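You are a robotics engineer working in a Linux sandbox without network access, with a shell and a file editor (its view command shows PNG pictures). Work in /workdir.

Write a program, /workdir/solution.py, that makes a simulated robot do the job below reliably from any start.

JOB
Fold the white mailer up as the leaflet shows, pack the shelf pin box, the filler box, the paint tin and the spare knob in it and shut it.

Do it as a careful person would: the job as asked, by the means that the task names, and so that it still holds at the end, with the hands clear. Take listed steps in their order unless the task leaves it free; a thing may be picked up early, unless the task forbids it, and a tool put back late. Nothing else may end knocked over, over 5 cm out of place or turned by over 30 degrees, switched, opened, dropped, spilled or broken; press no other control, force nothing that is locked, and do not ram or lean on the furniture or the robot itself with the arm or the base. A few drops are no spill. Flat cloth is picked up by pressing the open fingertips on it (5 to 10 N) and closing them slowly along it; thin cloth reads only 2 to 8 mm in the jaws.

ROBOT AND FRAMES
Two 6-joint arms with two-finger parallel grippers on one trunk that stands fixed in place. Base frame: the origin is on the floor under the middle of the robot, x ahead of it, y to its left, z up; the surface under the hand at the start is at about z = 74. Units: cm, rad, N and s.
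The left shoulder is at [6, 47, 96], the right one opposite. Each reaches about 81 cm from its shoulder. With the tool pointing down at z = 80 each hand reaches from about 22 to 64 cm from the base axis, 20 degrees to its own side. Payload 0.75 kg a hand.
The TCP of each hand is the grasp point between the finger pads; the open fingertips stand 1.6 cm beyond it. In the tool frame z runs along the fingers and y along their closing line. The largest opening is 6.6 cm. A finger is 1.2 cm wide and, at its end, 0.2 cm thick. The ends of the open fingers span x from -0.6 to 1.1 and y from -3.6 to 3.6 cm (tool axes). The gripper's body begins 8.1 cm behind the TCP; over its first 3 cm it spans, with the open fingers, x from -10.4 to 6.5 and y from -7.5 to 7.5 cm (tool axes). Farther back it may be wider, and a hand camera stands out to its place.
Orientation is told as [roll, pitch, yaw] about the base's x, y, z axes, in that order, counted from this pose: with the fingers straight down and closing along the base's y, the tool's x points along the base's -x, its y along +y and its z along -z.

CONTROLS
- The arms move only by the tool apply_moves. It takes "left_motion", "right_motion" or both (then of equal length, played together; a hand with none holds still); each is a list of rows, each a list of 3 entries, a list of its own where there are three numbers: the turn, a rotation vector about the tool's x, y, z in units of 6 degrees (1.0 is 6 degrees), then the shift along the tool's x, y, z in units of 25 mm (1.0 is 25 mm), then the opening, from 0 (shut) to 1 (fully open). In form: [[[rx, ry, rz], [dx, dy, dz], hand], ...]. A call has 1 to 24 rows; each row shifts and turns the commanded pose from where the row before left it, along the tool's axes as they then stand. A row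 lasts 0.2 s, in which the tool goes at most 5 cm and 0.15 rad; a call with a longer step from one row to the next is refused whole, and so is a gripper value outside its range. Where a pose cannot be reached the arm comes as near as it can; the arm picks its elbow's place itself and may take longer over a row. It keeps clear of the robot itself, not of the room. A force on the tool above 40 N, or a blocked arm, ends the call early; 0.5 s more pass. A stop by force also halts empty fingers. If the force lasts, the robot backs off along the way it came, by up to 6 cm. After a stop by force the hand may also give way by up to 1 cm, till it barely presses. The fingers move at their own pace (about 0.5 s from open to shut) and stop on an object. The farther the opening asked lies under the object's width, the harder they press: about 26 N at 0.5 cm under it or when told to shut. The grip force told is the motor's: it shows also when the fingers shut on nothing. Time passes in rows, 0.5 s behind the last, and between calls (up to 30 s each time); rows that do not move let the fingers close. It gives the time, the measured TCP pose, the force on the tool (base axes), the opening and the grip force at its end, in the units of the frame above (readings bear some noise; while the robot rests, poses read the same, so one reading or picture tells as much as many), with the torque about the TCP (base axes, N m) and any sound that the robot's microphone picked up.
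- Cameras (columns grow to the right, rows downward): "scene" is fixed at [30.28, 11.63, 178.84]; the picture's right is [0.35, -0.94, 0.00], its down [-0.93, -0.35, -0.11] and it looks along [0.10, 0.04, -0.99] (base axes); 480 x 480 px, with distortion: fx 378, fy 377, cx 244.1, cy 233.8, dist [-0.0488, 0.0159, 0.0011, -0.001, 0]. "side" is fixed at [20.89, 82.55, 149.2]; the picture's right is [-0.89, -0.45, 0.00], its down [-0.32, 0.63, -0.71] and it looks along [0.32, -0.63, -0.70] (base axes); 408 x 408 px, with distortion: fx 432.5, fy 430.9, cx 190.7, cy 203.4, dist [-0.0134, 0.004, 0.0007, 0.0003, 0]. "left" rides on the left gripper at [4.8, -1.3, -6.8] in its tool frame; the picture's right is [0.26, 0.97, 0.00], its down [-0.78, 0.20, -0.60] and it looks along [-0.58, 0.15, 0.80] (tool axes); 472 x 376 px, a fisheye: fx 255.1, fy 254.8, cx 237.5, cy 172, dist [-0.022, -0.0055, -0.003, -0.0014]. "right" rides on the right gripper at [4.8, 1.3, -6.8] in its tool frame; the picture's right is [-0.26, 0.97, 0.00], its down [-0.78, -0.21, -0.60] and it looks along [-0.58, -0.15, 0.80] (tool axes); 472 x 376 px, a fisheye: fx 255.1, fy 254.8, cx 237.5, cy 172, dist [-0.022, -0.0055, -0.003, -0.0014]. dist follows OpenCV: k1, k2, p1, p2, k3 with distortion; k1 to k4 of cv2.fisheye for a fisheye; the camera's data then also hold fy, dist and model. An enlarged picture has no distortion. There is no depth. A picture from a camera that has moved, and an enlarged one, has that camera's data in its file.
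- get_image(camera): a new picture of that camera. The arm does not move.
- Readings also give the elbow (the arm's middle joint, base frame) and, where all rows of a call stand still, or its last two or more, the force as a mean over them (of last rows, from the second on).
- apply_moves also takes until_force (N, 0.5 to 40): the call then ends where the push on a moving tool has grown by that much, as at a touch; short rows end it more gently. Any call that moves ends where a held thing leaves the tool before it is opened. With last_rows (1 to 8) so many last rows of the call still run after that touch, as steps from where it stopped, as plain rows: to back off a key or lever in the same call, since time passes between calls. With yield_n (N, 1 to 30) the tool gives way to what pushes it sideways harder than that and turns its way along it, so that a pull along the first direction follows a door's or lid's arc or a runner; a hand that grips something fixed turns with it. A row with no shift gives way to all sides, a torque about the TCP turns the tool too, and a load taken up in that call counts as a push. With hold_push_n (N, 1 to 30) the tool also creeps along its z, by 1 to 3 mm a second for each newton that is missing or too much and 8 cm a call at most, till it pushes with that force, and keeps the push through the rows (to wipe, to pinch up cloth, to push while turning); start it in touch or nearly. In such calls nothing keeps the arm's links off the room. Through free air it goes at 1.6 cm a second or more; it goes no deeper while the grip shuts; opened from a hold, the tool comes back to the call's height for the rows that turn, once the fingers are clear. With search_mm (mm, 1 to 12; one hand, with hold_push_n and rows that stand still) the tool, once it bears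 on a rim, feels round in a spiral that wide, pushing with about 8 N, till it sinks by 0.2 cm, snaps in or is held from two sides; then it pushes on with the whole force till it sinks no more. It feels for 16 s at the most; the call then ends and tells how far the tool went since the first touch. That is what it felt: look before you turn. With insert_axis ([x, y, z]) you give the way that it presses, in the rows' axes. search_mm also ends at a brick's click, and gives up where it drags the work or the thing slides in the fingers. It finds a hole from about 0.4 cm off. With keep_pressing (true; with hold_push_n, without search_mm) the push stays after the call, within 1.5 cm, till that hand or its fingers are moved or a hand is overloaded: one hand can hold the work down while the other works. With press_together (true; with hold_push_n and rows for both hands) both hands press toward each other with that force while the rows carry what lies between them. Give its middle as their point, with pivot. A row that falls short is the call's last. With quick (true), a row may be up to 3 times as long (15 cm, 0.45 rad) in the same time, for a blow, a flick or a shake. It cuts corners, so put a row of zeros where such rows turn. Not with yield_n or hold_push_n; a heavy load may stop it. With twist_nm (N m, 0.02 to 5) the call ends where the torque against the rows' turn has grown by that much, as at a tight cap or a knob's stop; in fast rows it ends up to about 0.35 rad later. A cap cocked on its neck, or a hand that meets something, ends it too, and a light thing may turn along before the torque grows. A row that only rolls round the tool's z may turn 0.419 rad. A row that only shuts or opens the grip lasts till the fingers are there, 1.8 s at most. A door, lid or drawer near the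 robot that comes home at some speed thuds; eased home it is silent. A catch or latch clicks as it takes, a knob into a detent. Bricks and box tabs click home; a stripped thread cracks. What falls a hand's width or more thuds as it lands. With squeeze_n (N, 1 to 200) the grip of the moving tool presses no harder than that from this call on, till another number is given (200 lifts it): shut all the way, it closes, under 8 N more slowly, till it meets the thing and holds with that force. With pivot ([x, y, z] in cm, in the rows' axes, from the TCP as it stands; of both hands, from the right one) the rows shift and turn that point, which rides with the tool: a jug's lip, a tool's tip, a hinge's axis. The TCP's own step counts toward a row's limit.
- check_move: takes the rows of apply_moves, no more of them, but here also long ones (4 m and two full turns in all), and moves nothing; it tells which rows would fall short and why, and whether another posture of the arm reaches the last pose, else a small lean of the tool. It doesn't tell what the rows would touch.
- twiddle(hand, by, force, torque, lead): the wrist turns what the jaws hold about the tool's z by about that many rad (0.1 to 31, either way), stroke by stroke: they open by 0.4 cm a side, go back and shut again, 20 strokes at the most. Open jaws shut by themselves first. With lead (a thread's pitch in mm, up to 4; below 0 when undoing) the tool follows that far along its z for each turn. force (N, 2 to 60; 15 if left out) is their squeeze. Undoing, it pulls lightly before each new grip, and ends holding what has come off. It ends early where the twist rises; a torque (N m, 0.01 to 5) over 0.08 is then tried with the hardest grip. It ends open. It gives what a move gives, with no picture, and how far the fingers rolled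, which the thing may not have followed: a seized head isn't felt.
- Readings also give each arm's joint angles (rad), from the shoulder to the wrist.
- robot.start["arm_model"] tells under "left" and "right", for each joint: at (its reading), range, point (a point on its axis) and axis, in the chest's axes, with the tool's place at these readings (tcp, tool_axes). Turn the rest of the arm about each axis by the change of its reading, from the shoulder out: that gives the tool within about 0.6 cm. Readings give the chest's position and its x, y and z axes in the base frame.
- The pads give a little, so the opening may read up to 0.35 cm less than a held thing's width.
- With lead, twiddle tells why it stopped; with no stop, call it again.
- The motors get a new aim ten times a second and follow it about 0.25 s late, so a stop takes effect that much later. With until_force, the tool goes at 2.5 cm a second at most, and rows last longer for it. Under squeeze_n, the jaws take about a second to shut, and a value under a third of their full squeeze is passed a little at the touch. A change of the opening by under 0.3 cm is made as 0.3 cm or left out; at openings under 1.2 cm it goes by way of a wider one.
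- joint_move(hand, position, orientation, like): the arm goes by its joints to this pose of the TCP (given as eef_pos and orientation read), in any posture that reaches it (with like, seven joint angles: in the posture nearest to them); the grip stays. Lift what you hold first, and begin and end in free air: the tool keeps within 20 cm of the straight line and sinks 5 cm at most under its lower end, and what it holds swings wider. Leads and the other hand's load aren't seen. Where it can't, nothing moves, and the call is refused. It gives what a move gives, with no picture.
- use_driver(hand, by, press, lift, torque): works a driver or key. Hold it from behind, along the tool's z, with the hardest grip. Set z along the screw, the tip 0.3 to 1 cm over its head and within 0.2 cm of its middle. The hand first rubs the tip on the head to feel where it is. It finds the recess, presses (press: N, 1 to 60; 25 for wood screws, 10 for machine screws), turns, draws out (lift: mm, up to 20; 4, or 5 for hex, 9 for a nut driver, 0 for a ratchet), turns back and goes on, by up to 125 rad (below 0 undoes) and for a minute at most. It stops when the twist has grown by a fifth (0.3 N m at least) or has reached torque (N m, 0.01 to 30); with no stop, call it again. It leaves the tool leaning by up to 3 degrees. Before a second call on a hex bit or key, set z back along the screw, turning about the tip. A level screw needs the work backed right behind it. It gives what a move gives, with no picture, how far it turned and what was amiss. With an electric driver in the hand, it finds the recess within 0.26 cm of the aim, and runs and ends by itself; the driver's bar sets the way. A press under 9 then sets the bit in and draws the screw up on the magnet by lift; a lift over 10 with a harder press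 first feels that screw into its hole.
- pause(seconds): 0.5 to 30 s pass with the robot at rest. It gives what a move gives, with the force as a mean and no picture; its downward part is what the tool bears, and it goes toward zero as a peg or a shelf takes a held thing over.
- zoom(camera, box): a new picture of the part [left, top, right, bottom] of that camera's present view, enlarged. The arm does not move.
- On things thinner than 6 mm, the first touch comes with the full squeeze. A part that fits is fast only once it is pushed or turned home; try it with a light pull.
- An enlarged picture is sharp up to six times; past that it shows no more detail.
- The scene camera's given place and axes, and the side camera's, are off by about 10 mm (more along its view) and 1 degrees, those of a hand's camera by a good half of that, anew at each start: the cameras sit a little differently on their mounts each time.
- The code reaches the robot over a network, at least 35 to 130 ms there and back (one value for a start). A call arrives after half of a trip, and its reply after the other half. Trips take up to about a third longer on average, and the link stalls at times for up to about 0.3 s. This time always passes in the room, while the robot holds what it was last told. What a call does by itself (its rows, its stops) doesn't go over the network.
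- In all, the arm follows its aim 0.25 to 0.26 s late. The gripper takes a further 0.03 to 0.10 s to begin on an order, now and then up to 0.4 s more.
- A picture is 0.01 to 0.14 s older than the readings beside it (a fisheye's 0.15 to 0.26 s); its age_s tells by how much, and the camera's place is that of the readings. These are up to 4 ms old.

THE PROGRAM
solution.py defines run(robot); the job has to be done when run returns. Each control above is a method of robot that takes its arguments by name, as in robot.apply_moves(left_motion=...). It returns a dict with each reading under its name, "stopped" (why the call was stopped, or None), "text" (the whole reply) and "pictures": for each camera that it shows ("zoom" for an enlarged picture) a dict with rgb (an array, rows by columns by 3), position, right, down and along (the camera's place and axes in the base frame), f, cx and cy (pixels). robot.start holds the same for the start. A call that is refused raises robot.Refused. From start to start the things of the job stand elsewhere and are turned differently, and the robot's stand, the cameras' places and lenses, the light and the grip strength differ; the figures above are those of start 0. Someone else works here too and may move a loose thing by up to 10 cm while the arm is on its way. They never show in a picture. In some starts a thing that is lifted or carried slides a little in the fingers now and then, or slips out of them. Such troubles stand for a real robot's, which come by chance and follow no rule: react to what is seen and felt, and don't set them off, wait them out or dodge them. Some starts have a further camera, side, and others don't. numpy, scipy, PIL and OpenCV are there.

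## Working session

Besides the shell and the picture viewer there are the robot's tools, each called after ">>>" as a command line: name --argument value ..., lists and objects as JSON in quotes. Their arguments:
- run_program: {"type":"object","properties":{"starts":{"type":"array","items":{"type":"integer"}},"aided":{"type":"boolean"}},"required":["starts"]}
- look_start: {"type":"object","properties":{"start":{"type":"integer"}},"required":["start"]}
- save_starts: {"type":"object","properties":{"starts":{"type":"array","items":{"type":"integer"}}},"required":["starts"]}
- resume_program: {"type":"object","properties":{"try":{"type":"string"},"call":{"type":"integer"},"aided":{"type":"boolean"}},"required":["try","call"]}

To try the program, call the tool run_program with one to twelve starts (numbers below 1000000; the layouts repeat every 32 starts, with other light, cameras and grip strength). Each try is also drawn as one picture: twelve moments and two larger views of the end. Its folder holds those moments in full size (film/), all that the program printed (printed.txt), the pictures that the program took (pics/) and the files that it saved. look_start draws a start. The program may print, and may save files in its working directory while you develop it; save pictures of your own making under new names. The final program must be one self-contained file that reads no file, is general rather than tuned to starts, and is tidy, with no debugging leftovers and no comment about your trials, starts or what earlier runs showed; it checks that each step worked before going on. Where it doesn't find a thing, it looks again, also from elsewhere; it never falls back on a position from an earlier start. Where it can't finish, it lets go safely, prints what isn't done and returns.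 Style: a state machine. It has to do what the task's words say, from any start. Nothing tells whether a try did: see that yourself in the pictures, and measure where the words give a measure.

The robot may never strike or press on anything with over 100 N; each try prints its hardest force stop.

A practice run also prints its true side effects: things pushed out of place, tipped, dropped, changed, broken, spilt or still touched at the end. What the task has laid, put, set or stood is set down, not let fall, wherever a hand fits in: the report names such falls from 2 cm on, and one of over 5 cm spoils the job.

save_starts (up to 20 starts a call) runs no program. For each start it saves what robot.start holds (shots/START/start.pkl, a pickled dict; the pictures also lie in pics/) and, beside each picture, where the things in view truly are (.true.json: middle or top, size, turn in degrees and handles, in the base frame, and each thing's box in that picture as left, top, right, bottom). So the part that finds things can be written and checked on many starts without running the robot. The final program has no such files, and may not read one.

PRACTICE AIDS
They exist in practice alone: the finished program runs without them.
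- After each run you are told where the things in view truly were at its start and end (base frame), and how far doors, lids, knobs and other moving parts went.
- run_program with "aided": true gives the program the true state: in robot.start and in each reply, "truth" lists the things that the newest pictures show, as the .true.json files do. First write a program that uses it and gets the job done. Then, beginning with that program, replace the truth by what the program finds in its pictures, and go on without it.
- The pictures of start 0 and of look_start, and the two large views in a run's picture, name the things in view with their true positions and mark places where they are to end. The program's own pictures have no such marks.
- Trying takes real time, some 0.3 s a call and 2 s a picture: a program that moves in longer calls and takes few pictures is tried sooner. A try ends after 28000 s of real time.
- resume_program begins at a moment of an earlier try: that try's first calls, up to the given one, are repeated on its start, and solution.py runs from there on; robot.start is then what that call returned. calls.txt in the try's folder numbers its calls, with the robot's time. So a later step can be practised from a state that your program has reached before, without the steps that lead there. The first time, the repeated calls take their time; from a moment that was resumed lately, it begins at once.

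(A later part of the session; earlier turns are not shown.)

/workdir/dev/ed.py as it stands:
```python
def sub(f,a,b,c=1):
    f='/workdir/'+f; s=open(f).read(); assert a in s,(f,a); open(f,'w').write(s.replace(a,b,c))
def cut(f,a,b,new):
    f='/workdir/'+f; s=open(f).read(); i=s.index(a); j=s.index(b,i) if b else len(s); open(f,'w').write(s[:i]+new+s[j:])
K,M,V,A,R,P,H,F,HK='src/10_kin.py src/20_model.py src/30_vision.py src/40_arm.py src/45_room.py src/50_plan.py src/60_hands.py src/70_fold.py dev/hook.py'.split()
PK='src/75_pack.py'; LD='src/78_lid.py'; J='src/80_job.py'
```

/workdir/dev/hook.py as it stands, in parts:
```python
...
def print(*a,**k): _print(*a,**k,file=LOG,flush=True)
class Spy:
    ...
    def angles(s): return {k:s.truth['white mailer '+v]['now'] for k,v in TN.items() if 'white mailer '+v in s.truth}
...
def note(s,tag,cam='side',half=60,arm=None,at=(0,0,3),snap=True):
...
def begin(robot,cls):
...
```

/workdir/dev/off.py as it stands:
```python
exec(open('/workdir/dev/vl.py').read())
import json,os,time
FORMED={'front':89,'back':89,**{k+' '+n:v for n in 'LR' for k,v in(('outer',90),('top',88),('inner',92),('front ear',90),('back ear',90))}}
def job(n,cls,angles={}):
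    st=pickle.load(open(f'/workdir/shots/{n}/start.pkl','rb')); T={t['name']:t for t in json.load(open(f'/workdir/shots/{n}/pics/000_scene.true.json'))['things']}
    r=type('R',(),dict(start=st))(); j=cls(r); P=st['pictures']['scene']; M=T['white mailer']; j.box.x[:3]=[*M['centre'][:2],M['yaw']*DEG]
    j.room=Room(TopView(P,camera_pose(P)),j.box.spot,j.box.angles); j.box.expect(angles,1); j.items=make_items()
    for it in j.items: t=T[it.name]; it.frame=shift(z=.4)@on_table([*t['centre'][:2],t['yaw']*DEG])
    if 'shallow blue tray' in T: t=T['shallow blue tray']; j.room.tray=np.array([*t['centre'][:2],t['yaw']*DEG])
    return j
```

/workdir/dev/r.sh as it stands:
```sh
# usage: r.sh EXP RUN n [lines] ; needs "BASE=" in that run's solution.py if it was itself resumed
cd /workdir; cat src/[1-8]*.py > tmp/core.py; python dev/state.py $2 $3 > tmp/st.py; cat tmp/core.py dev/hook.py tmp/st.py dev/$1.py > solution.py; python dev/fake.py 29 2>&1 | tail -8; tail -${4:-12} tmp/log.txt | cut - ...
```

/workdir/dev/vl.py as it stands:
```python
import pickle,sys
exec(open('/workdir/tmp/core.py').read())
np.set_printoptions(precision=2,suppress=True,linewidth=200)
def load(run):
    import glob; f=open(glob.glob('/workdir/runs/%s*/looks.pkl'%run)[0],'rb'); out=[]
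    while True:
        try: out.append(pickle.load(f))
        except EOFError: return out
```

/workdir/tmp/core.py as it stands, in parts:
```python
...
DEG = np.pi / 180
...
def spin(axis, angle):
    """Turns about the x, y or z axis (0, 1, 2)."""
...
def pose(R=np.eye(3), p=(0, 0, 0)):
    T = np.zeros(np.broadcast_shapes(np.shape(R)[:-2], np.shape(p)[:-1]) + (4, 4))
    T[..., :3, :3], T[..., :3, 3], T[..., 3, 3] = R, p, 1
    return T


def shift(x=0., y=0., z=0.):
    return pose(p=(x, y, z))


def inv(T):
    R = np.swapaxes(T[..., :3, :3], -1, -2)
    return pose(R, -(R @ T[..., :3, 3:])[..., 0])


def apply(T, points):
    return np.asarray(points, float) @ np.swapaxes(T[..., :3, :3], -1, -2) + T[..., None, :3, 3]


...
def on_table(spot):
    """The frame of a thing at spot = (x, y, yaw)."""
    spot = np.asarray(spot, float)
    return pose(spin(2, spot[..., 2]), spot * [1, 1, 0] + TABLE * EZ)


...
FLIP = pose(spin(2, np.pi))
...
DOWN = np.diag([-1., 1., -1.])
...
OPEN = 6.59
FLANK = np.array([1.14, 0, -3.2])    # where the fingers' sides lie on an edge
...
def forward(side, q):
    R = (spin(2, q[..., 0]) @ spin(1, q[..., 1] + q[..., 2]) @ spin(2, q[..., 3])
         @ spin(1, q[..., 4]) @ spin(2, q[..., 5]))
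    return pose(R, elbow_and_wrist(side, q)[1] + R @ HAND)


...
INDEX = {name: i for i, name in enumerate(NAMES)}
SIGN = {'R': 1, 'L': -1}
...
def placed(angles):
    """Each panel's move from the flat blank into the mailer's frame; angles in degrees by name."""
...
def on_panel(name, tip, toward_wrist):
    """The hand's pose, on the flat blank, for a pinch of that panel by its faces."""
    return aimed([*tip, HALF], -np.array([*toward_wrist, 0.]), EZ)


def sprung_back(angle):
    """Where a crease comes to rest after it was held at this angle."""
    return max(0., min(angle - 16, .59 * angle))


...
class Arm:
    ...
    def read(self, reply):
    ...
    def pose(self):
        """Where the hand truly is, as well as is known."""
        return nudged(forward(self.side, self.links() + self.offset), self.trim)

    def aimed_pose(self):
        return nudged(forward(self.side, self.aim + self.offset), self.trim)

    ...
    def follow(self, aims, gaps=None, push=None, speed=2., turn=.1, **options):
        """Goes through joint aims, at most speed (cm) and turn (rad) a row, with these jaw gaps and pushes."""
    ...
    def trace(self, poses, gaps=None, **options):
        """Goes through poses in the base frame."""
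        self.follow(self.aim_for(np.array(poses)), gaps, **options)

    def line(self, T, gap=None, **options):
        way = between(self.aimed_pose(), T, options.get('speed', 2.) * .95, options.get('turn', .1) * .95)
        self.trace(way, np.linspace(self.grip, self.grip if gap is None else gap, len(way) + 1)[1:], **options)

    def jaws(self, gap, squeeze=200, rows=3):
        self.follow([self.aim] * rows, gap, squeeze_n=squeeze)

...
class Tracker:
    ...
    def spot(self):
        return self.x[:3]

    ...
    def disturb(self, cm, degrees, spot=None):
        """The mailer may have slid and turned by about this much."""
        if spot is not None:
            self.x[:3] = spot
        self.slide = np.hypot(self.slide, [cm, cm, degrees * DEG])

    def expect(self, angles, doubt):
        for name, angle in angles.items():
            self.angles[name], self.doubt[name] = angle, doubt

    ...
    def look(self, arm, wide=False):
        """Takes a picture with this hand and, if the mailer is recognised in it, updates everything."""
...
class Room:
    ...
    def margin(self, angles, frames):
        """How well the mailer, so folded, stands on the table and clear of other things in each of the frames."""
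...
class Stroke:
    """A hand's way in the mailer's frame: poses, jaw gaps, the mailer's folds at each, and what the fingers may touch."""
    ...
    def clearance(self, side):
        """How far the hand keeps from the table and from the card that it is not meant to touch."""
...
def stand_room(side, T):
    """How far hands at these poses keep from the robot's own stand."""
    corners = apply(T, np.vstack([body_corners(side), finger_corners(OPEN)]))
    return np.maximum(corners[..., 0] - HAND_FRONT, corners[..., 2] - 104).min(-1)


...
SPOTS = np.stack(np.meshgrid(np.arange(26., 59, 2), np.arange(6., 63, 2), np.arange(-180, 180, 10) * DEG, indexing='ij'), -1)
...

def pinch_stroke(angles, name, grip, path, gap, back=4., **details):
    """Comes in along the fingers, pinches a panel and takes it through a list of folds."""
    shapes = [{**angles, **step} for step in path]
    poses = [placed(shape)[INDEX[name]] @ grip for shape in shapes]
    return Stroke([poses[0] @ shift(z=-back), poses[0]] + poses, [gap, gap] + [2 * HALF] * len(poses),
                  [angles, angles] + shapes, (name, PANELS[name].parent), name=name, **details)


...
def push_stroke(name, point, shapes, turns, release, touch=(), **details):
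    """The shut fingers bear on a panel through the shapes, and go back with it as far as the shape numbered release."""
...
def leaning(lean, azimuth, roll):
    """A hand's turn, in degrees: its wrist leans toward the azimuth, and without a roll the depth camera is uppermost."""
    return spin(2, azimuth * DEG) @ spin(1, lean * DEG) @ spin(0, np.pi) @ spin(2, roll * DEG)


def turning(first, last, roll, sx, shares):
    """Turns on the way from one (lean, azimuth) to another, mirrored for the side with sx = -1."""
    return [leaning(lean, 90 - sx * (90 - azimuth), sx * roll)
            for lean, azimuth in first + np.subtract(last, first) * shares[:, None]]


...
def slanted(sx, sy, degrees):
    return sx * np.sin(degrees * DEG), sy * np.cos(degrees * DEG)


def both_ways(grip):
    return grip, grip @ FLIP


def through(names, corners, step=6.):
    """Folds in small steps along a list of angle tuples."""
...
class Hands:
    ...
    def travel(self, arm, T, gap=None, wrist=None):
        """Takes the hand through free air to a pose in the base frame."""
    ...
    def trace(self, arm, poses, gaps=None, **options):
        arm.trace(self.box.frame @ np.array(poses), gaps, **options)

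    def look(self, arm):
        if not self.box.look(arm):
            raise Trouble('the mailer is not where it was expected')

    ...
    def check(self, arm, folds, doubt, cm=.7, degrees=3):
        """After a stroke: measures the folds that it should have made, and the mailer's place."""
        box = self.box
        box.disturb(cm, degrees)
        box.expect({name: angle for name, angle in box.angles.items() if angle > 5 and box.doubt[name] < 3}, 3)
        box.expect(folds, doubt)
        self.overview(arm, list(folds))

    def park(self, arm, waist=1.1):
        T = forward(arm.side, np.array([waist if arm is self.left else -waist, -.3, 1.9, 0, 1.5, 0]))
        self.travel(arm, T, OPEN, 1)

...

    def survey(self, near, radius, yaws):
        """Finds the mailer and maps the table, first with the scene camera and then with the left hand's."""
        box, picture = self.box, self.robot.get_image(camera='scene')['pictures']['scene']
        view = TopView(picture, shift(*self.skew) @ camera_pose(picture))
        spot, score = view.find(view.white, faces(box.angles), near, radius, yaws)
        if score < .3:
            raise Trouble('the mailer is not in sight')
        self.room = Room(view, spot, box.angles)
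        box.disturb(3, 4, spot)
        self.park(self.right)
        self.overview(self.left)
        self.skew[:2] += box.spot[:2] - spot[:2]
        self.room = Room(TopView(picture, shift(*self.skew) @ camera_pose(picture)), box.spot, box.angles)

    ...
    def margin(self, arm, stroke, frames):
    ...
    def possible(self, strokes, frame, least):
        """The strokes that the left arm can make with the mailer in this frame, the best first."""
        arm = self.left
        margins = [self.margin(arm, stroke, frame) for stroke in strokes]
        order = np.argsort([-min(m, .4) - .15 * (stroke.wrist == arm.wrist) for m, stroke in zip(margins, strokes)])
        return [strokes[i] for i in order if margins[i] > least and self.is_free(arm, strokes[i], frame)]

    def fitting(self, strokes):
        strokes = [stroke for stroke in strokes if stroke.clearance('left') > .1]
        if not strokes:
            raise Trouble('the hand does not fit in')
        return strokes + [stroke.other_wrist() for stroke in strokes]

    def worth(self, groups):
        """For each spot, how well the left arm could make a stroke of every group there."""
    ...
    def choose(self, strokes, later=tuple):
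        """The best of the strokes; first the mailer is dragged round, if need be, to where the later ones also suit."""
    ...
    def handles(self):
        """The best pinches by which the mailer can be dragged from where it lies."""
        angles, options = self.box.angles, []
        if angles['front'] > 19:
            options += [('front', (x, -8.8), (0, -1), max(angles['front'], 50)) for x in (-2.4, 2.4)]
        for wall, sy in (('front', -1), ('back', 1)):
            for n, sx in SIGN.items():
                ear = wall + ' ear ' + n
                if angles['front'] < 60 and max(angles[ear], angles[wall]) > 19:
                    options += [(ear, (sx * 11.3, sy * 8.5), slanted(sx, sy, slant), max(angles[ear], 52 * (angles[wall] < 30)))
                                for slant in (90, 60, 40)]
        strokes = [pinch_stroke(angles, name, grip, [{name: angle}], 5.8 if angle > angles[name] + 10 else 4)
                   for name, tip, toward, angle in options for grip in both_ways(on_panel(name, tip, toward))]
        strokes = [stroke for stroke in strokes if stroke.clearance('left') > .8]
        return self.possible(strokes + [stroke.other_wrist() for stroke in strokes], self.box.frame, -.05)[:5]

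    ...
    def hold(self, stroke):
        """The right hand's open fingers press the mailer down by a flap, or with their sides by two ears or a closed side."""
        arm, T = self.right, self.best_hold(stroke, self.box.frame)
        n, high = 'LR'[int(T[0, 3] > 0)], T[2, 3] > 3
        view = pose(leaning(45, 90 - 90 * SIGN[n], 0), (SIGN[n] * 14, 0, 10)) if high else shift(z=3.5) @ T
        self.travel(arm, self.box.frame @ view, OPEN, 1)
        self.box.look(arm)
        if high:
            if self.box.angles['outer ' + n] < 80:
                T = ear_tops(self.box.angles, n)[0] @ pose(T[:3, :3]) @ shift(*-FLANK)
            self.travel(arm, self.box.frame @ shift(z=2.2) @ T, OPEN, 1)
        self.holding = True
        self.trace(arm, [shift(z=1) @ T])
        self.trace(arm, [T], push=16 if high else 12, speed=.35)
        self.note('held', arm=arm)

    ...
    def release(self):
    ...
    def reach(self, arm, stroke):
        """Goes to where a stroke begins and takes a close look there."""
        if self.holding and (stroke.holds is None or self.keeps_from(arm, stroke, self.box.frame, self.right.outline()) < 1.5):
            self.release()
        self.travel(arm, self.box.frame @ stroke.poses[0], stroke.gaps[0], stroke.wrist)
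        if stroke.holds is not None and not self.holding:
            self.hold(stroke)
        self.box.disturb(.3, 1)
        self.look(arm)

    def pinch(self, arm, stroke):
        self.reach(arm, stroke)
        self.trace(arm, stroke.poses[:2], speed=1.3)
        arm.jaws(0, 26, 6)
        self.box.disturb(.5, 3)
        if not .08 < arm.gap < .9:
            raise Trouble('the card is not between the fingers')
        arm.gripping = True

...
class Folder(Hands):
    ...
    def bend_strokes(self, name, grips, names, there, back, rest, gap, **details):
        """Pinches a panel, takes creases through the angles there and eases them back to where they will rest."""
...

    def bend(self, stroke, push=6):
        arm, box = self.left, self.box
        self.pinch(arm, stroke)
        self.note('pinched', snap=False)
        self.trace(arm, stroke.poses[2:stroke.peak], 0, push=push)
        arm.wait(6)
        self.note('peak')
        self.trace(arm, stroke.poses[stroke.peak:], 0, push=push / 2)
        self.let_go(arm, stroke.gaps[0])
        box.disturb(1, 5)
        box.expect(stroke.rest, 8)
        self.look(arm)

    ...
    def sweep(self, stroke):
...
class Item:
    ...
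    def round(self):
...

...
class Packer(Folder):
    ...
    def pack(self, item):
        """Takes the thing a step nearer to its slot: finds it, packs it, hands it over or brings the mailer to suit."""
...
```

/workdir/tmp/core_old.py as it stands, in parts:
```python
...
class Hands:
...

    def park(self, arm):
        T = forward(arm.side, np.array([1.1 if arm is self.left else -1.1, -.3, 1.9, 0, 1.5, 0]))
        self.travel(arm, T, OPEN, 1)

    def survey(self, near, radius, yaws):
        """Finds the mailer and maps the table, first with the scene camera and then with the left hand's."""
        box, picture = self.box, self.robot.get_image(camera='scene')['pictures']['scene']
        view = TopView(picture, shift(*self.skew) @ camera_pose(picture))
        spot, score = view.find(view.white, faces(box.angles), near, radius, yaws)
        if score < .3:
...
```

```bash
cd /workdir; cat > src/78_lid.py <<'E'


# ---------------------------------------------------------------- the lid

class Closer(Packer):

    def tuck_strokes(self):
        lid, tuck = self.box.angles['lid'], self.box.angles['tuck']
        grips = [on_panel('tuck', (slant / 16, 24.2), slanted(1, 1, slant)) for slant in (0, -25, 25, -50, 50, -75, 75)]
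        return self.bend_strokes('tuck', grips, ['lid', 'tuck'], [(lid, tuck), (lid - 9, 118)], [(lid, 72)], (lid, 68), 5)

    def wing_strokes(self, angles, n, top=156):
        """Pushes a wing round by its foot, where the lid gives least, until it lies almost on the lid."""
        wing, sx = 'wing ' + n, SIGN[n]
        path = through([wing, 'lid'], [(angles[wing], angles['lid']), (angles[wing] + 20, angles['lid'] + 5), (top, angles['lid'] - 5)], 9)
        shapes, turned = [{**angles, **step} for step in path], np.array([step[wing] for step in path])
        ways = [(first, last, roll) for first, last in (((45, 30), (50, -35)), ((60, 20), (55, -25))) for roll in (-90, -45, 0, 45, 90)]
        return [push_stroke(wing, (sx * 10.7, 14.9), shapes, turning(first, last, roll, sx, turned / top),
                            max((turned < 80).sum() - 1, 0), rest={wing: sprung_back(top - 5), 'lid': angles['lid']},
                            holds=shift(y=-2.6) @ self.holds(n, True))
                for first, last, roll in ways]

    def fork(self, shape):
        """The lean, the gap and the place of the front finger of a hand that has the lid and its tuck between its fingertips."""
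        moves = placed(shape)
        front, back = apply(moves[INDEX['tuck']], [(0, 25, 0)])[0], apply(moves[INDEX['lid']], [(0, 17.9, 0)])[0]
        slope = np.arctan2(front[2] - back[2], back[1] - front[1])
        lean = min(slope, 25 * DEG)
        return lean, min(OPEN, np.linalg.norm(back - front) + slope - lean), front

    def shut_strokes(self, angles):
        """Curls the tuck in and brings it down behind the front wall; then the back finger alone presses the lid home."""
        lid = angles['lid']
        path = through(['lid', 'tuck'], [(lid, angles['tuck']), (np.clip(lid, 12, 50), 100), (np.clip(lid, 22, 50), 124), (67, 124)], 4)
        shapes = [{**angles, **step} for step in path]
        steps = [self.fork(shape) for shape in shapes]
        lean, gap, _ = steps[-1]
        for step in through(['lid', 'lean', 'gap'], [(67, lean / DEG, gap), (67, -14, OPEN), (72, 0, OPEN), (90, 0, OPEN)], 4)[1:]:
            shapes.append({**angles, 'lid': step['lid'], 'tuck': 105 - max(step['lid'] - 67, 0) * .65})
            back = apply(placed(shapes[-1])[INDEX['lid']], [(0, 17.9, 0)])[0]
            steps.append((step['lean'] * DEG, step['gap'], back - spin(0, -step['lean'] * DEG)[:, 1] * step['gap']))
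        strokes = []
        for aside, flip in itertools.product(np.array([0, -20, 20]) * DEG, (np.eye(4), FLIP)):
            poses = [pose(spin(0, -lean), front) @ pose(spin(1, aside) @ DOWN, (0, gap / 2, .5 * abs(aside))) @ flip for lean, gap, front in steps]
            strokes.append(Stroke([poses[0] @ shift(z=-4), *poses], [OPEN] + [step[1] for step in steps], [angles] + shapes,
                                  ('lid', 'tuck', 'front'), peak=len(path) + 1))
        return strokes

    def shut(self, stroke):
        arm, box = self.left, self.box
        self.reach(arm, stroke)
        for part in np.array_split(np.arange(len(stroke.poses)), 10):
            self.trace(arm, stroke.poses[part], stroke.gaps[part], speed=.7, squeeze_n=8)
            self.note('shut %.0f/%.0f' % (stroke.shapes[part[-1]]['lid'], stroke.shapes[part[-1]]['tuck']))
        arm.follow([arm.aim] * 4, push=np.linspace(4, 16, 4))
        self.note('pressed')
        arm.push = 0.
        arm.line(shift(z=8) @ arm.aimed_pose())
        self.check(arm, {'lid': 88, 'tuck': 90}, 8)
E
python - <<'E'
exec(open('/workdir/dev/ed.py').read())
sub(H,'''        self.holding = True
        self.trace(arm, [shift(z=1) @ T])''','''        self.holding = True
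        self.trace(arm, [shift(z=1) @ T])''')
sub(H,"            self.travel(arm, self.box.frame @ shift(z=2.2) @ T, OPEN, 1)","            arm.jaws(1.5 if T[1, 3] < -2 else OPEN, rows=1)\n            self.travel(arm, self.box.frame @ shift(z=2.2) @ T, wrist=1)")
E
cat src/[1-8]*.py > tmp/core.py; cat > dev/p3.py <<'E'
exec(open('/workdir/dev/off.py').read())
def show(tag,j,S):
    c=[s.clearance('left') for s in S]; print(tag,np.round(c,1))
    try: w=j.worth([j.fitting(S)])
    except Trouble: return
    G=SPOTS[w>.1]; print('    ',len(G),' '.join('%d:%d'%(y,(G[:,2]/DEG).round().tolist().count(y)) for y in range(-180,180,30)),len(G) and (G.min(0)[:2],G.max(0)[:2]))
j=job(29,Closer,FORMED); A=j.box.angles
show('tuck first',j,j.tuck_strokes())
show('wing R, tuck flat',j,j.wing_strokes(A,'R')); show('wing L',j,j.wing_strokes(A,'L'))
A['tuck']=68; show('wing R, tuck folded',j,j.wing_strokes(A,'R')); show('wing L',j,j.wing_strokes(A,'L'))
A['wing L']=A['wing R']=90; show('shut',j,j.shut_strokes(A)); A['tuck']=0; show('tuck last',j,j.tuck_strokes())
E
OMP_NUM_THREADS=1 python dev/p3.py
```

```text
tuck first [-0.1 -0.1 -0.  -0.  -0.  -0.   0.9  0.4  0.4  0.9  0.9  0.9  1.6  0.9]
     6141 -180:117 -150:151 -120:200 -90:282 -60:267 -30:168 0:132 30:125 60:123 90:212 120:205 150:134 (array([36.,  6.]), array([58., 62.]))
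wing R, tuck flat [1.7 1.6 1.9 1.8 1.7 1.7 1.6 1.7 1.6 1.7]
     73 -180:0 -150:0 -120:0 -90:0 -60:0 -30:0 0:0 30:0 60:0 90:6 120:0 150:0 (array([36.,  6.]), array([50., 24.]))
wing L [1.7 1.6 1.9 1.8 1.7 1.7 1.6 1.7 1.6 1.7]
     61 -180:0 -150:0 -120:0 -90:23 -60:0 -30:0 0:0 30:0 60:0 90:0 120:0 150:0 (array([36., 10.]), array([48., 24.]))
wing R, tuck folded [1.7 1.3 1.9 1.4 1.7 1.7 1.6 1.7 1.6 1.7]
     73 -180:0 -150:0 -120:0 -90:0 -60:0 -30:0 0:0 30:0 60:0 90:6 120:0 150:0 (array([36.,  6.]), array([50., 24.]))
wing L [1.7 1.3 1.9 1.4 1.7 1.7 1.6 1.7 1.6 1.7]
     61 -180:0 -150:0 -120:0 -90:23 -60:0 -30:0 0:0 30:0 60:0 90:0 120:0 150:0 (array([36., 10.]), array([48., 24.]))
shut [5.2 5.2 2.9 5.1 5.1 3. ]
     6426 -180:234 -150:133 -120:55 -90:73 -60:116 -30:246 0:279 30:209 60:168 90:142 120:229 150:267 (array([38.,  6.]), array([58., 62.]))
tuck last [-0.1 -0.1 -0.  -0.  -0.  -0.  -0.6 -0.6 -0.6 -0.6 -0.3 -0.3 -0.3 -0.3]
```

```bash
cd /workdir; python - <<'E'
exec(open('/workdir/dev/ed.py').read())
sub(LD,"holds=shift(y=-2.6) @ self.holds(n, True))","holds=holds)")
sub(LD,"        return [push_stroke(wing,","        turns = [leaning(lean, 90 + 90 * sx + aside, 0) for lean in (70, 58) for aside in (0, -25, 25)]\n        holds = np.array([pose(R, (-sx * 8.49, -2.5, 6.1) - R @ FLANK) for R in turns])\n        return [push_stroke(wing,")
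sub(F,'''        box.disturb(1, 5)
        box.expect(stroke.rest, 8)
        self.look(arm)''','''        self.check(arm, stroke.rest, 12, 1, 6)''')
sub(F,'''        box.disturb(.5, 3)
        box.expect(stroke.rest, 8)
        self.look(arm)''','''        self.check(arm, stroke.rest, 20)''')
s=open('/workdir/'+F).read().replace("        arm, box = self.left, self.box\n        self.pinch(arm, stroke)","        arm = self.left\n        self.pinch(arm, stroke)").replace("        arm, box = self.left, self.box\n        self.reach(arm, stroke)\n        self.trace","        arm = self.left\n        self.reach(arm, stroke)\n        self.trace"); open('/workdir/'+F,'w').write(s)
sub(H,"            self.release()\n        self.travel(arm, self.box.frame @ stroke.poses[0]","            self.release()\n        if not self.holding:\n            self.make_room(arm)\n        self.travel(arm, self.box.frame @ stroke.poses[0]")
cut(H,'    def park(self','    def survey','''    def park(self, arm):
        self.travel(arm, forward(arm.side, PARKED[arm.side]), OPEN, 1)

    def make_room(self, arm):
        other = self.other(arm)
        if abs(other.aim - PARKED[other.side]).max() > .2:
            self.park(other)

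''')
sub(H,"def pinch_stroke(","PARKED = {'left': np.array([0, -.3, 1.9, 0, 1.3, 0]), 'right': np.array([.2, -.3, 1.9, 0, 1.3, 0])}\n\n\ndef pinch_stroke(")
E
cat > dev/e5.py <<'E'
def packing(j):
    for it in j.items:
        for k in range(7):
            if it.packed: break
            print('pack',it.name,'t=%.0f'%j.robot.t); j.pack(it)
    j.make_room(j.left); j.check(j.left,{'lid':0,'tuck':0},4)
    for it in j.items: t=j.robot.truth[it.name]; print('  true in box',apply(inv(on_table(j.robot.spot())),[t['centre']])[0],t['tilt'])
def lid(j):
    if j.box.angles['tuck']<30: s=j.choose(j.tuck_strokes()); print('tuck t=%.0f'%j.robot.t); j.bend(s,4)
    for n in 'RL':
        for k in range(2):
            if j.box.angles['wing '+n]<84: s=j.choose(j.wing_strokes(j.box.angles,n,156+8*k)); print('wing t=%.0f'%j.robot.t); j.sweep(s)
    s=j.choose(j.shut_strokes(j.box.angles)); print('shut t=%.0f'%j.robot.t); j.shut(s)
def run(robot):
    j=begin(robot,Closer)
    try:
        if not all(it.packed for it in j.items): packing(j)
        lid(j)
    except Trouble as t: print('TROUBLE',t)
    j.note('end'); print('t=%.0f'%j.robot.t)
E
time sh dev/r.sh e5 052 70 22; python -c "
exec(open('/workdir/tmp/core.py').read())
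for s in PARKED: T=forward(s,PARKED[s]); print(T[:3,3],stand_room(s,T))
print(forward('right',np.array([-1.1,-.3,1.9,0,1.5,0]))[:3,3])"
```

```text
FAKE ok 119 calls 151.39999999999995
restored TRUE [35.5, 11.7, 74.2] 85 F=90 B=89 feL=90 beL=90? oL=90 tL=95? iL=85? feR=90 beR=90 oR=90 tR=80 iR=99
pack paint tin t=0
pack paint tin t=6
pack paint tin t=19
pack spare knob t=36
pack filler box t=55
drag by front to [36. 22. 90.]
pack filler box t=62
pack filler box t=78
pack shelf pin box t=95
pack shelf pin box t=110
  true in box [ 35.26 -10.55   1.5 ] 0
  true in box [ 28.81 -14.47   1.5 ] 0
  true in box [ 33.81 -22.17   1.3 ] 0
  true in box [ 40.67 -18.55   1.4 ] 0
tuck t=131
TROUBLE the mailer offers no grip
t=151
[ 37.68234376  47.         104.51887983] 9.813169624739203
[ 37.05080623 -40.70568997 104.51887983] 9.16468908054383
[ 18.43225359 -71.42639031 103.97012109]resume 052_start29 call 596

real	0m35.300s
user	0m34.845s
sys	0m0.703s
```

```bash
cd /workdir; python - <<'E'
exec(open('/workdir/dev/ed.py').read())
sub(H,"options += [('front', (x, -8.8), (0, -1), max(angles['front'], 50)) for x in (-2.4, 2.4)]","options += [('front', (sx * x, -8.8), slanted(sx, -1, slant), max(angles['front'], 50))\n                        for sx in (-1, 1) for x, slant in ((2.4, 0), (3.5, 35))]")
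E
cat src/[1-8]*.py > tmp/core.py; cat > dev/p4.py <<'E'
exec(open('/workdir/dev/off.py').read())
j=job(29,Closer,{**FORMED,'tuck':68}); A=j.box.angles
for w in(0,90):
  A['wing R']=A['wing L']=w
  for x,sl in((2.4,0),(3.5,35),(5,50)):
    S=[pinch_stroke(A,'front',g,[{'front':89}],4) for sx in(1,-1) for g in both_ways(on_panel('front',(sx*x,-8.8),slanted(sx,-1,sl)))]
    print(w,x,sl,[round(s.clearance('left'),1) for s in S],[round(float(j.margin(j.left,s,on_table([36,22,90*DEG]))),2) for s in S])
E
python dev/p4.py;  time sh dev/r.sh e5 052 70 10
```

```text
0 2.4 0 [np.float64(-1.2), np.float64(-1.2), np.float64(-1.2), np.float64(-1.2)] [0.65, 0.65, 0.59, 0.58]
0 3.5 35 [np.float64(0.7), np.float64(1.3), np.float64(1.3), np.float64(0.7)] [0.54, 0.54, 0.23, 0.21]
0 5 50 [np.float64(-0.4), np.float64(-0.4), np.float64(-0.4), np.float64(-0.4)] [0.58, 0.43, -0.35, -0.35]
90 2.4 0 [np.float64(-1.2), np.float64(-1.2), np.float64(-1.2), np.float64(-1.2)] [0.65, 0.65, 0.59, 0.58]
90 3.5 35 [np.float64(-0.2), np.float64(-0.7), np.float64(-0.7), np.float64(-0.2)] [0.54, 0.54, 0.23, 0.21]
90 5 50 [np.float64(-0.4), np.float64(-0.4), np.float64(-0.4), np.float64(-0.4)] [0.58, 0.43, -0.35, -0.35]
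FAKE ok 146 calls 187.5999999999979
pack shelf pin box t=110
  true in box [ 35.26 -10.55   1.5 ] 0
  true in box [ 28.81 -14.47   1.5 ] 0
  true in box [ 33.81 -22.17   1.3 ] 0
  true in box [ 40.67 -18.55   1.4 ] 0
tuck t=133
drag by front to [38. 10. 70.]
wing t=164
TROUBLE the mailer offers no grip
t=188resume 052_start29 call 596

real	0m51.048s
user	0m50.418s
sys	0m0.890s
```

```bash
cd /workdir; python - <<'E'
exec(open('/workdir/dev/ed.py').read())
sub(LD,"(0, -25, 25, -50, 50, -75, 75)","(0, -15, 15, -30, 30)")
sub(LD,"(lid - 9, 118)], [(lid, 72)], (lid, 68), 5)","(-9, 109)], [(lid, 66)], (lid, 62), 5)")
s=open('/workdir/dev/e5.py').read().split('\n'); i=[k for k,l in enumerate(s) if "angles['tuck']<30" in l][0]; l=s.pop(i); s.insert(i+3,l); open('/workdir/dev/e5.py','w').write('\n'.join(s))
E
cat src/[1-8]*.py > tmp/core.py; OMP_NUM_THREADS=1 python dev/p3.py | grep -A1 -E "last|flat"; time sh dev/r.sh e5 052 70 10
```

```text
wing R, tuck flat [1.7 1.6 1.9 1.8 1.7 1.7 1.6 1.7 1.6 1.7]
     153 -180:0 -150:0 -120:0 -90:0 -60:0 -30:0 0:0 30:0 60:26 90:17 120:0 150:0 (array([36.,  6.]), array([50., 24.]))
--
tuck last [0.6 0.6 0.6 0.6 0.6 0.6 0.8 0.6 0.6 0.8]
     6085 -180:287 -150:211 -120:193 -90:180 -60:256 -30:273 0:234 30:107 60:3 90:0 120:68 150:227 (array([38.,  6.]), array([58., 62.]))
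FAKE ok 191 calls 260.3999999999938
  true in box [ 33.81 -22.17   1.3 ] 0
  true in box [ 40.67 -18.55   1.4 ] 0
drag by front to [38. 10. 70.]
wing t=144
drag by front to [ 40.  12. -90.]
wing t=186
tuck t=208
drag by front to [ 40.  14. -50.]
shut t=242
t=260resume 052_start29 call 596

real	1m9.145s
user	1m7.387s
sys	0m2.009s
```

```bash
cd /workdir && ls && ls src dev && wc -l src/*.py solution.py && cat dev/e5.py
```

```text
dev
log.txt
looks.pkl
pics
runs
shots
solution.py
src
start0
tmp
dev:
b.sh
dbg.py
e1.py
e2.py
e3.py
e4.py
e5.py
ed.py
fake.py
fcal.py
hook.py
i1.py
i2.py
i3.py
i4.py
i5.py
lg.sh
lib0.py
lib1.py
mont.py
off.py
p1.py
p2.py
p3.py
p4.py
probe.py
r.sh
state.py
t1.py
t10.py
t11.py
t12.py
t13.py
t14.py
t15.py
t16.py
t17.py
t18.py
t19.py
t2.py
t3.py
t4.py
t5.py
t6.py
t7.py
t8.py
t9.py
top.py
v1.py
v2.py
v3.py
vis0.py
vl.py

src:
10_kin.py
20_model.py
30_vision.py
40_arm.py
45_room.py
50_plan.py
60_hands.py
70_fold.py
75_pack.py
78_lid.py
   205 src/10_kin.py
   127 src/20_model.py
   312 src/30_vision.py
   252 src/40_arm.py
    92 src/45_room.py
   123 src/50_plan.py
   398 src/60_hands.py
   188 src/70_fold.py
   271 src/75_pack.py
    61 src/78_lid.py
  2174 solution.py
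  4203 total
def packing(j):
    for it in j.items:
        for k in range(7):
            if it.packed: break
            print('pack',it.name,'t=%.0f'%j.robot.t); j.pack(it)
    j.make_room(j.left); j.check(j.left,{'lid':0,'tuck':0},4)
    for it in j.items: t=j.robot.truth[it.name]; print('  true in box',apply(inv(on_table(j.robot.spot())),[t['centre']])[0],t['tilt'])
def lid(j):
    for n in 'RL':
        for k in range(2):
            if j.box.angles['wing '+n]<84: s=j.choose(j.wing_strokes(j.box.angles,n,156+8*k)); print('wing t=%.0f'%j.robot.t); j.sweep(s)
    if j.box.angles['tuck']<30: s=j.choose(j.tuck_strokes()); print('tuck t=%.0f'%j.robot.t); j.bend(s,4)
    s=j.choose(j.shut_strokes(j.box.angles)); print('shut t=%.0f'%j.robot.t); j.shut(s)
def run(robot):
    j=begin(robot,Closer)
    try:
        if not all(it.packed for it in j.items): packing(j)
        lid(j)
    except Trouble as t: print('TROUBLE',t)
    j.note('end'); print('t=%.0f'%j.robot.t)
```

```bash
cd /workdir && cat dev/hook.py dev/e2.py dev/r.sh dev/b.sh dev/lg.sh
```

```text
# ======== dev hook
import pickle, os
np.set_printoptions(precision=2,suppress=True,linewidth=200)
TN={'front':'front wall','back':'back wall','lid':'lid','tuck':'tuck flap'}
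for s_,w_ in(('L','left'),('R','right')):
    TN.update({'front ear '+s_:w_+' front ear','back ear '+s_:w_+' back ear','wing '+s_:w_+' lid wing','outer '+s_:w_+' outer wall','top '+s_:w_+' wall top','inner '+s_:w_+' inner wall'})
SN={k:''.join(w[0] for w in k.split()) if ' ' in k else k[0].upper() for k in TN}
_print=print; LOG=open('log.txt','w')
BASE_=globals().get('BASE',0)
def print(*a,**k): _print(*a,**k,file=LOG,flush=True)
class Spy:
    def __init__(s,r):
        s.r=r; s.start=r.start; s.Refused=r.Refused; s.truth={}; s.fresh=set(); s.t=0; s.n=0; s.fake=getattr(r,'fake',0) is True; s.take(r.start)
        if 'left_eef_pos' not in s.start: s.start=s.pause(seconds=.5)
    def take(s,r):
        s.t=r.get('time',s.t)
        if r.get('truth'): s.fresh={t['name'] for t in r['truth']}
        for t in r.get('truth',[]): s.truth[t['name']]=t
        if 'short' in r.get('text',''): print('  TEXT',r['text'][:300])
        for w in re.findall(r'(?im)^.*(?:sound|click|heard|thud).*$',r.get('text','')): print('  SOUND',s.n,w[:150])
        return r
    def __getattr__(s,k):
        def f(**a): s.n+=1; return s.take(getattr(s.r,k)(**a))
        return f
    def angles(s): return {k:s.truth['white mailer '+v]['now'] for k,v in TN.items() if 'white mailer '+v in s.truth}
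    def spot(s): t=s.truth['white mailer']; return np.array([*t['centre'][:2],t['yaw']*DEG])
    def say(s):
        if 'white mailer' not in s.truth: return ''
        t=s.truth['white mailer']
        return 'TRUE %s %.0f%s '%(t['centre'],t['yaw'],' tilt %d'%t['tilt'] if t['tilt'] else '')+' '.join('%s=%.0f%s'%(SN[k],v,'' if 'white mailer '+TN[k] in s.fresh else '?') for k,v in s.angles().items() if abs(v)>1.5)
IMS=[]
def keep(im,tag=''):
    im=cv2.resize(np.ascontiguousarray(im[...,::-1]),(300,int(300*im.shape[0]/im.shape[1])),interpolation=cv2.INTER_AREA); im=np.vstack([im,np.zeros((300-im.shape[0],300,3),np.uint8)])
    cv2.putText(im,'%d %s'%(len(IMS),tag),(3,14),0,.5,(0,0,255),1); IMS.append(im); k=(len(IMS)-1)//16; L=IMS[16*k:]
    cv2.imwrite('m%s.png'%(k or ''),np.vstack([np.hstack((L+[L[0]*0]*3)[i:i+4]) for i in range(0,len(L),4)]))
def drawn(P,f):
    im=P['rgb'].copy()
    for u,g in zip(f['pixels'],f['good']) if f else (): cv2.circle(im,tuple(int(v+.5) for v in u),1,(0,200,0) if g>.2 else (255,0,0),-1)
    return im
OPT=dict(truth=True,looks=False,snap=True,say=True)
_fit,_look=Tracker.fit,Tracker.look
def fit_(s,arm,P):
    s.was=s.frame; a,f=_fit(s,arm,P); s.last=(P,f); s.args=dict(picture=P,camera=a.camera,pivot=a.pivot,angles=dict(a.angles),spread=a.spread); return a,f
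DUMP=open('looks.pkl','wb')
def look_(s,arm,wide=False):
    r=arm.robot
    if r.fake: s.slide=np.zeros(3); s.angles={k:(r.r.pried if v==12 else v) for k,v in s.angles.items()}; return True
    ok=_look(s,arm,wide); P,f=s.last
    if OPT['looks'] or not ok: keep(drawn(P,f),'look %d'%r.n)
    T={k:v for k,v in r.angles().items() if 'white mailer '+TN[k] in r.fresh}
    if OPT['say'] or not ok: print('  look%d%s %s %.2f/%d est %s %.0f'%(r.n,arm.side[0],'' if ok else 'FAIL',f['share'] if f else 0,f['good'].sum() if f else 0,s.x[:2].round(1),wrap(s.x[2])/DEG),' '.join('%s=%.0f'%(SN[k],v) for k,v in s.angles.items() if (abs(v-T.get(k,v))>3 if T else abs(v)>1.5)),r.say())
    rec=dict(s.args,truth=T,n=r.n,side=arm.side,frame=s.was,spot=r.spot() if 'white mailer' in r.fresh else None)
    if OPT['truth'] and T:
        bad=any(abs(s.angles[k]-v)>6 for k,v in T.items()); s.expect(T,1.5)
        if not ok or bad:
            if not ok and 'white mailer' in r.fresh: s.disturb(.8,2,r.spot())
            pic=arm.picture; arm.picture=lambda:P; s.least=.4; ok=_look(s,arm); s.least=.5; del arm.picture; print('    with truth',ok,'%.2f'%(s.last[1] or {'share':0})['share']); s.expect(T,1.5); ok=True
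    pickle.dump(rec,DUMP); DUMP.flush(); save()
    return ok
Tracker.fit,Tracker.look=fit_,look_
def note(s,tag,cam='side',half=60,arm=None,at=(0,0,3),snap=True):
    r=s.robot; arm=arm or s.left
    if r.fake: return
    if OPT['snap'] and snap:
        P=r.start['pictures'].get(cam) if 'pictures' in r.start else None
        P=s.cams.get(cam) or s.cams['scene']; cam=cam if cam in s.cams else 'scene'
        u,v=np.clip(project(P,camera_pose(P),(arm.pose()[:3,3]*.6+apply(s.box.frame,[at])[0]*.4)[None])[0],half,P['rgb'].shape[0]-half)
        keep(r.zoom(camera=cam,box=[int(x) for x in(u-half,v-half,u+half,v+half)])['pictures']['zoom']['rgb'],tag)
    else: r.get_image(camera=arm.side)
    print('  %s@%d gap %.2f Fz %.0f'%(tag,r.n,arm.gap,arm.force[2]),r.say()); save()
Hands.note=note
_drag=Hands.drag
def drag_(s,handle,back,cell,start):
    print('drag by',handle.name,'to',SPOTS[cell]/[1,1,DEG]); _drag(s,handle,back,cell,start)
Hands.drag=drag_
_spot=Packer.spot_items; NP=[0]
def spot_(s,arm,items,near):
    r=s.robot
    if r.fake:
        for it in items:
            if it.frame is None: t=r.truth[it.name]; it.frame=shift(z=.4)@on_table([*t['centre'][:2],t['yaw']*DEG])
        return items
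    P=arm.picture(); arm.picture=lambda:P; out=_spot(s,arm,items,near); del arm.picture; im=P['rgb'].copy(); txt=''
    pickle.dump(dict(picture=P,camera=arm.pose()@arm.mount,mount=arm.mount,near=near,n=r.n,truth={k:r.truth[k] for k in r.fresh}),open('items.pkl','ab'))
    for it in items:
        t=r.truth.get(it.name)
        if it in out:
            cv2.polylines(im,[cv2.convexHull(project(P,arm.pose()@arm.mount,apply(it.frame,it.outline())).astype(np.int32))],True,(255,255,0),1)
            txt+=' | %s e%.2f %s%s'%(it.name.split()[-2],it.error,(it.frame[:3,3]-([*t['centre'][:2],t['foot_top_z'][0]] if t else 0)).round(1),' LYING'*(it.size!=it.sizes[0]))
        else: txt+=' | %s NONE'%it.name
    keep(im,'items %d'%r.n); print('  items%d%s'%(r.n,arm.side[0]),txt); save(); return out
Packer.spot_items=spot_
JOB=[]; SAVED=open('states.pkl','wb'); ROOMS=[]
def save():
    if not JOB or JOB[0].robot.fake: return
    j=JOB[0]; drop=lambda o,*k:{a:b for a,b in o.__dict__.items() if a not in k}
    if j.room is not None and not(ROOMS and ROOMS[-1] is j.room): ROOMS.append(j.room); pickle.dump(('room',j.room.__dict__),SAVED)
    pickle.dump((j.robot.n,dict(j=drop(j,'robot','arms','left','right','box','room','cams','items'),items=[drop(i,'colours') for i in j.items],box=drop(j.box,'arms','last','args'),arms={k:drop(a,'robot','picture','sample') for k,a in j.arms.items()},
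        cams={k:{**c,'rgb':np.zeros(c['rgb'].shape[:2]+(0,))} for k,c in j.cams.items()},truth=j.robot.truth)),SAVED); SAVED.flush()
def begin(robot,cls):
    r=Spy(robot)
    if r.fake: Item.fits=Knob.fits=lambda s,g:True
    j=cls(r); j.cams={}; JOB.append(j)
    if 'STATE' in globals():
        import zlib,base64; room,S=pickle.loads(zlib.decompress(base64.b64decode(STATE)))
        j.__dict__.update(S['j']); j.box.__dict__.update(S['box']); j.cams=S['cams']; r.truth=S['truth']; j.room=Room.__new__(Room); j.room.__dict__.update(room)
        for i,d in zip(j.items,S.get('items',[])): i.__dict__.update({k:v for k,v in d.items() if k!='slot'})
        for k,a in j.arms.items():
            a.__dict__.update(S['arms'][k]); a.sample=a.picture()
            if r.fake: r.r.p[k]=apply(a.command,[-TIP])[0]; r.r.R[k]=a.command[:3,:3]; r.r.st[k+'_joint angles']=list(np.insert(a.q,2,0))
        print('restored',r.say()); return j
    for a in j.arms.values():
        a.calibrate()
    for c in('side','scene'):
        try: j.cams[c]=r.get_image(camera=c)['pictures'][c]
        except r.Refused: pass
    r.get_image(camera='left'); j.box.expect({k:v for k,v in r.angles().items() if v>1.5},2); print('begin',r.say())
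    if r.fake: j.box.x[:3]=r.spot(); P=j.cams['scene']; v=TopView(P,camera_pose(P)); flat=dict.fromkeys(NAMES[1:],0.); j.room=Room(v,v.find(v.white,faces(flat),np.array([46,28]),32,np.arange(-180,180,5)*DEG)[0],flat); j.park(j.right); j.overview(j.left)
    elif max(j.box.angles.values())>1.5: j.survey(r.spot(),9,r.spot()[2]+np.arange(-5,6,5)*DEG)
    else: j.survey(np.array([46,28]),32,np.arange(-180,180,5)*DEG)
    return j
def guarded(j,names,f):
    try: f()
    except Trouble as t:
        print('TROUBLE',t); j.note('trouble'); j.back_off(j.left); j.box.disturb(3,10); j.box.expect({k:j.box.angles[k] for k in names},25); j.overview(j.left)
def walls(j):
    A=lambda k:j.box.angles[k]
    for wall in('front','back'):
        for k in range(9):
            if A(wall)>82.5 or k and A(wall)>74 or wall=='back' and A('back')>60 and A('back ear R')>50: break
            n=max('LR',key=lambda n:A(wall+' ear '+n)); ear=wall+' ear '+n
            def f():
                if A(ear)<20 and A(wall)<30:
                    S=[s for m in(n if A(ear)>3 else 'LR') for s in j.pry_strokes(j.box.angles,wall+' ear '+m,5.05,(7.8*PANELS[wall].out[1],))]
                    s=j.choose(S); print('pry',s.name); j.pry(s)
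                else: s=j.choose(j.wall_strokes(wall,n)); print('bend',ear,s.wrist); j.bend(s)
            guarded(j,(wall,ear),f)
        else: raise SystemExit('wall failed')
def later(j,n,k=3):
    def f():
        A=j.box.angles; C={**A,'front':85,'back':85,'back ear '+n:88,'front ear '+n:88}
        G=[lambda:j.roll_strokes({**C,'outer '+n:23},n),lambda:j.tilt_strokes(C,n),lambda:j.ear_strokes({**A,'back ear '+n:88},'front',n)]
        return [g() for g in G[:k]]
    return f
def ears(j,n):
    for wall in('back','front'):
        ear=wall+' ear '+n
        for k in range(3):
            A=j.box.angles
            if A[ear]>73: break
            def f():
                s=j.choose(j.ear_strokes(A,wall,n),later(j,n)); print('ear',ear,s.wrist); j.sweep(s)
            guarded(j,(wall,ear),f)
        else: raise SystemExit('ear failed')
def side(j,n):
    N=[k+' '+n for k in('outer','top','inner')]
    for k in range(3):
        A=j.box.angles
        if A[N[0]]>12: break
        def f(): s=j.choose(j.tilt_strokes(A,n),later(j,n,1)); print('tilt',s.wrist); j.bend(s,0)
        guarded(j,N,f)
    else: raise SystemExit('tilt failed')
    s=j.choose(j.roll_strokes(j.box.angles,n)); print('roll',s.wrist); j.roll(s)
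def run(robot):
    j=begin(robot,Folder)
    side(j,'R')
# usage: r.sh EXP RUN n [lines] ; needs "BASE=" in that run's solution.py if it was itself resumed
cd /workdir; cat src/[1-8]*.py > tmp/core.py; python dev/state.py $2 $3 > tmp/st.py; cat tmp/core.py dev/hook.py tmp/st.py dev/$1.py > solution.py; python dev/fake.py 29 2>&1 | tail -8; tail -${4:-12} tmp/log.txt | cut -c1-200
# usage: b.sh EXP START [lines]
cd /workdir; cat src/[1-8]*.py > tmp/core.py; cat tmp/core.py dev/hook.py dev/$1.py > solution.py; python dev/fake.py $2 2>&1 | tail -8; tail -${3:-12} tmp/log.txt
# usage: lg.sh RUN [from-line] [n]
cat /workdir/runs/$1*/log.txt | tail -n +${2:-1} | head -${3:-70} | sed -E 's/est \[[^]]*\] -?[0-9]+//; s/, 74\.[0-9]\]/]/; s/ [A-Za-z]+=-?[0-9]+\?//g; s/  */ /g; s/TRUE/|/' | cut -c1-170
```

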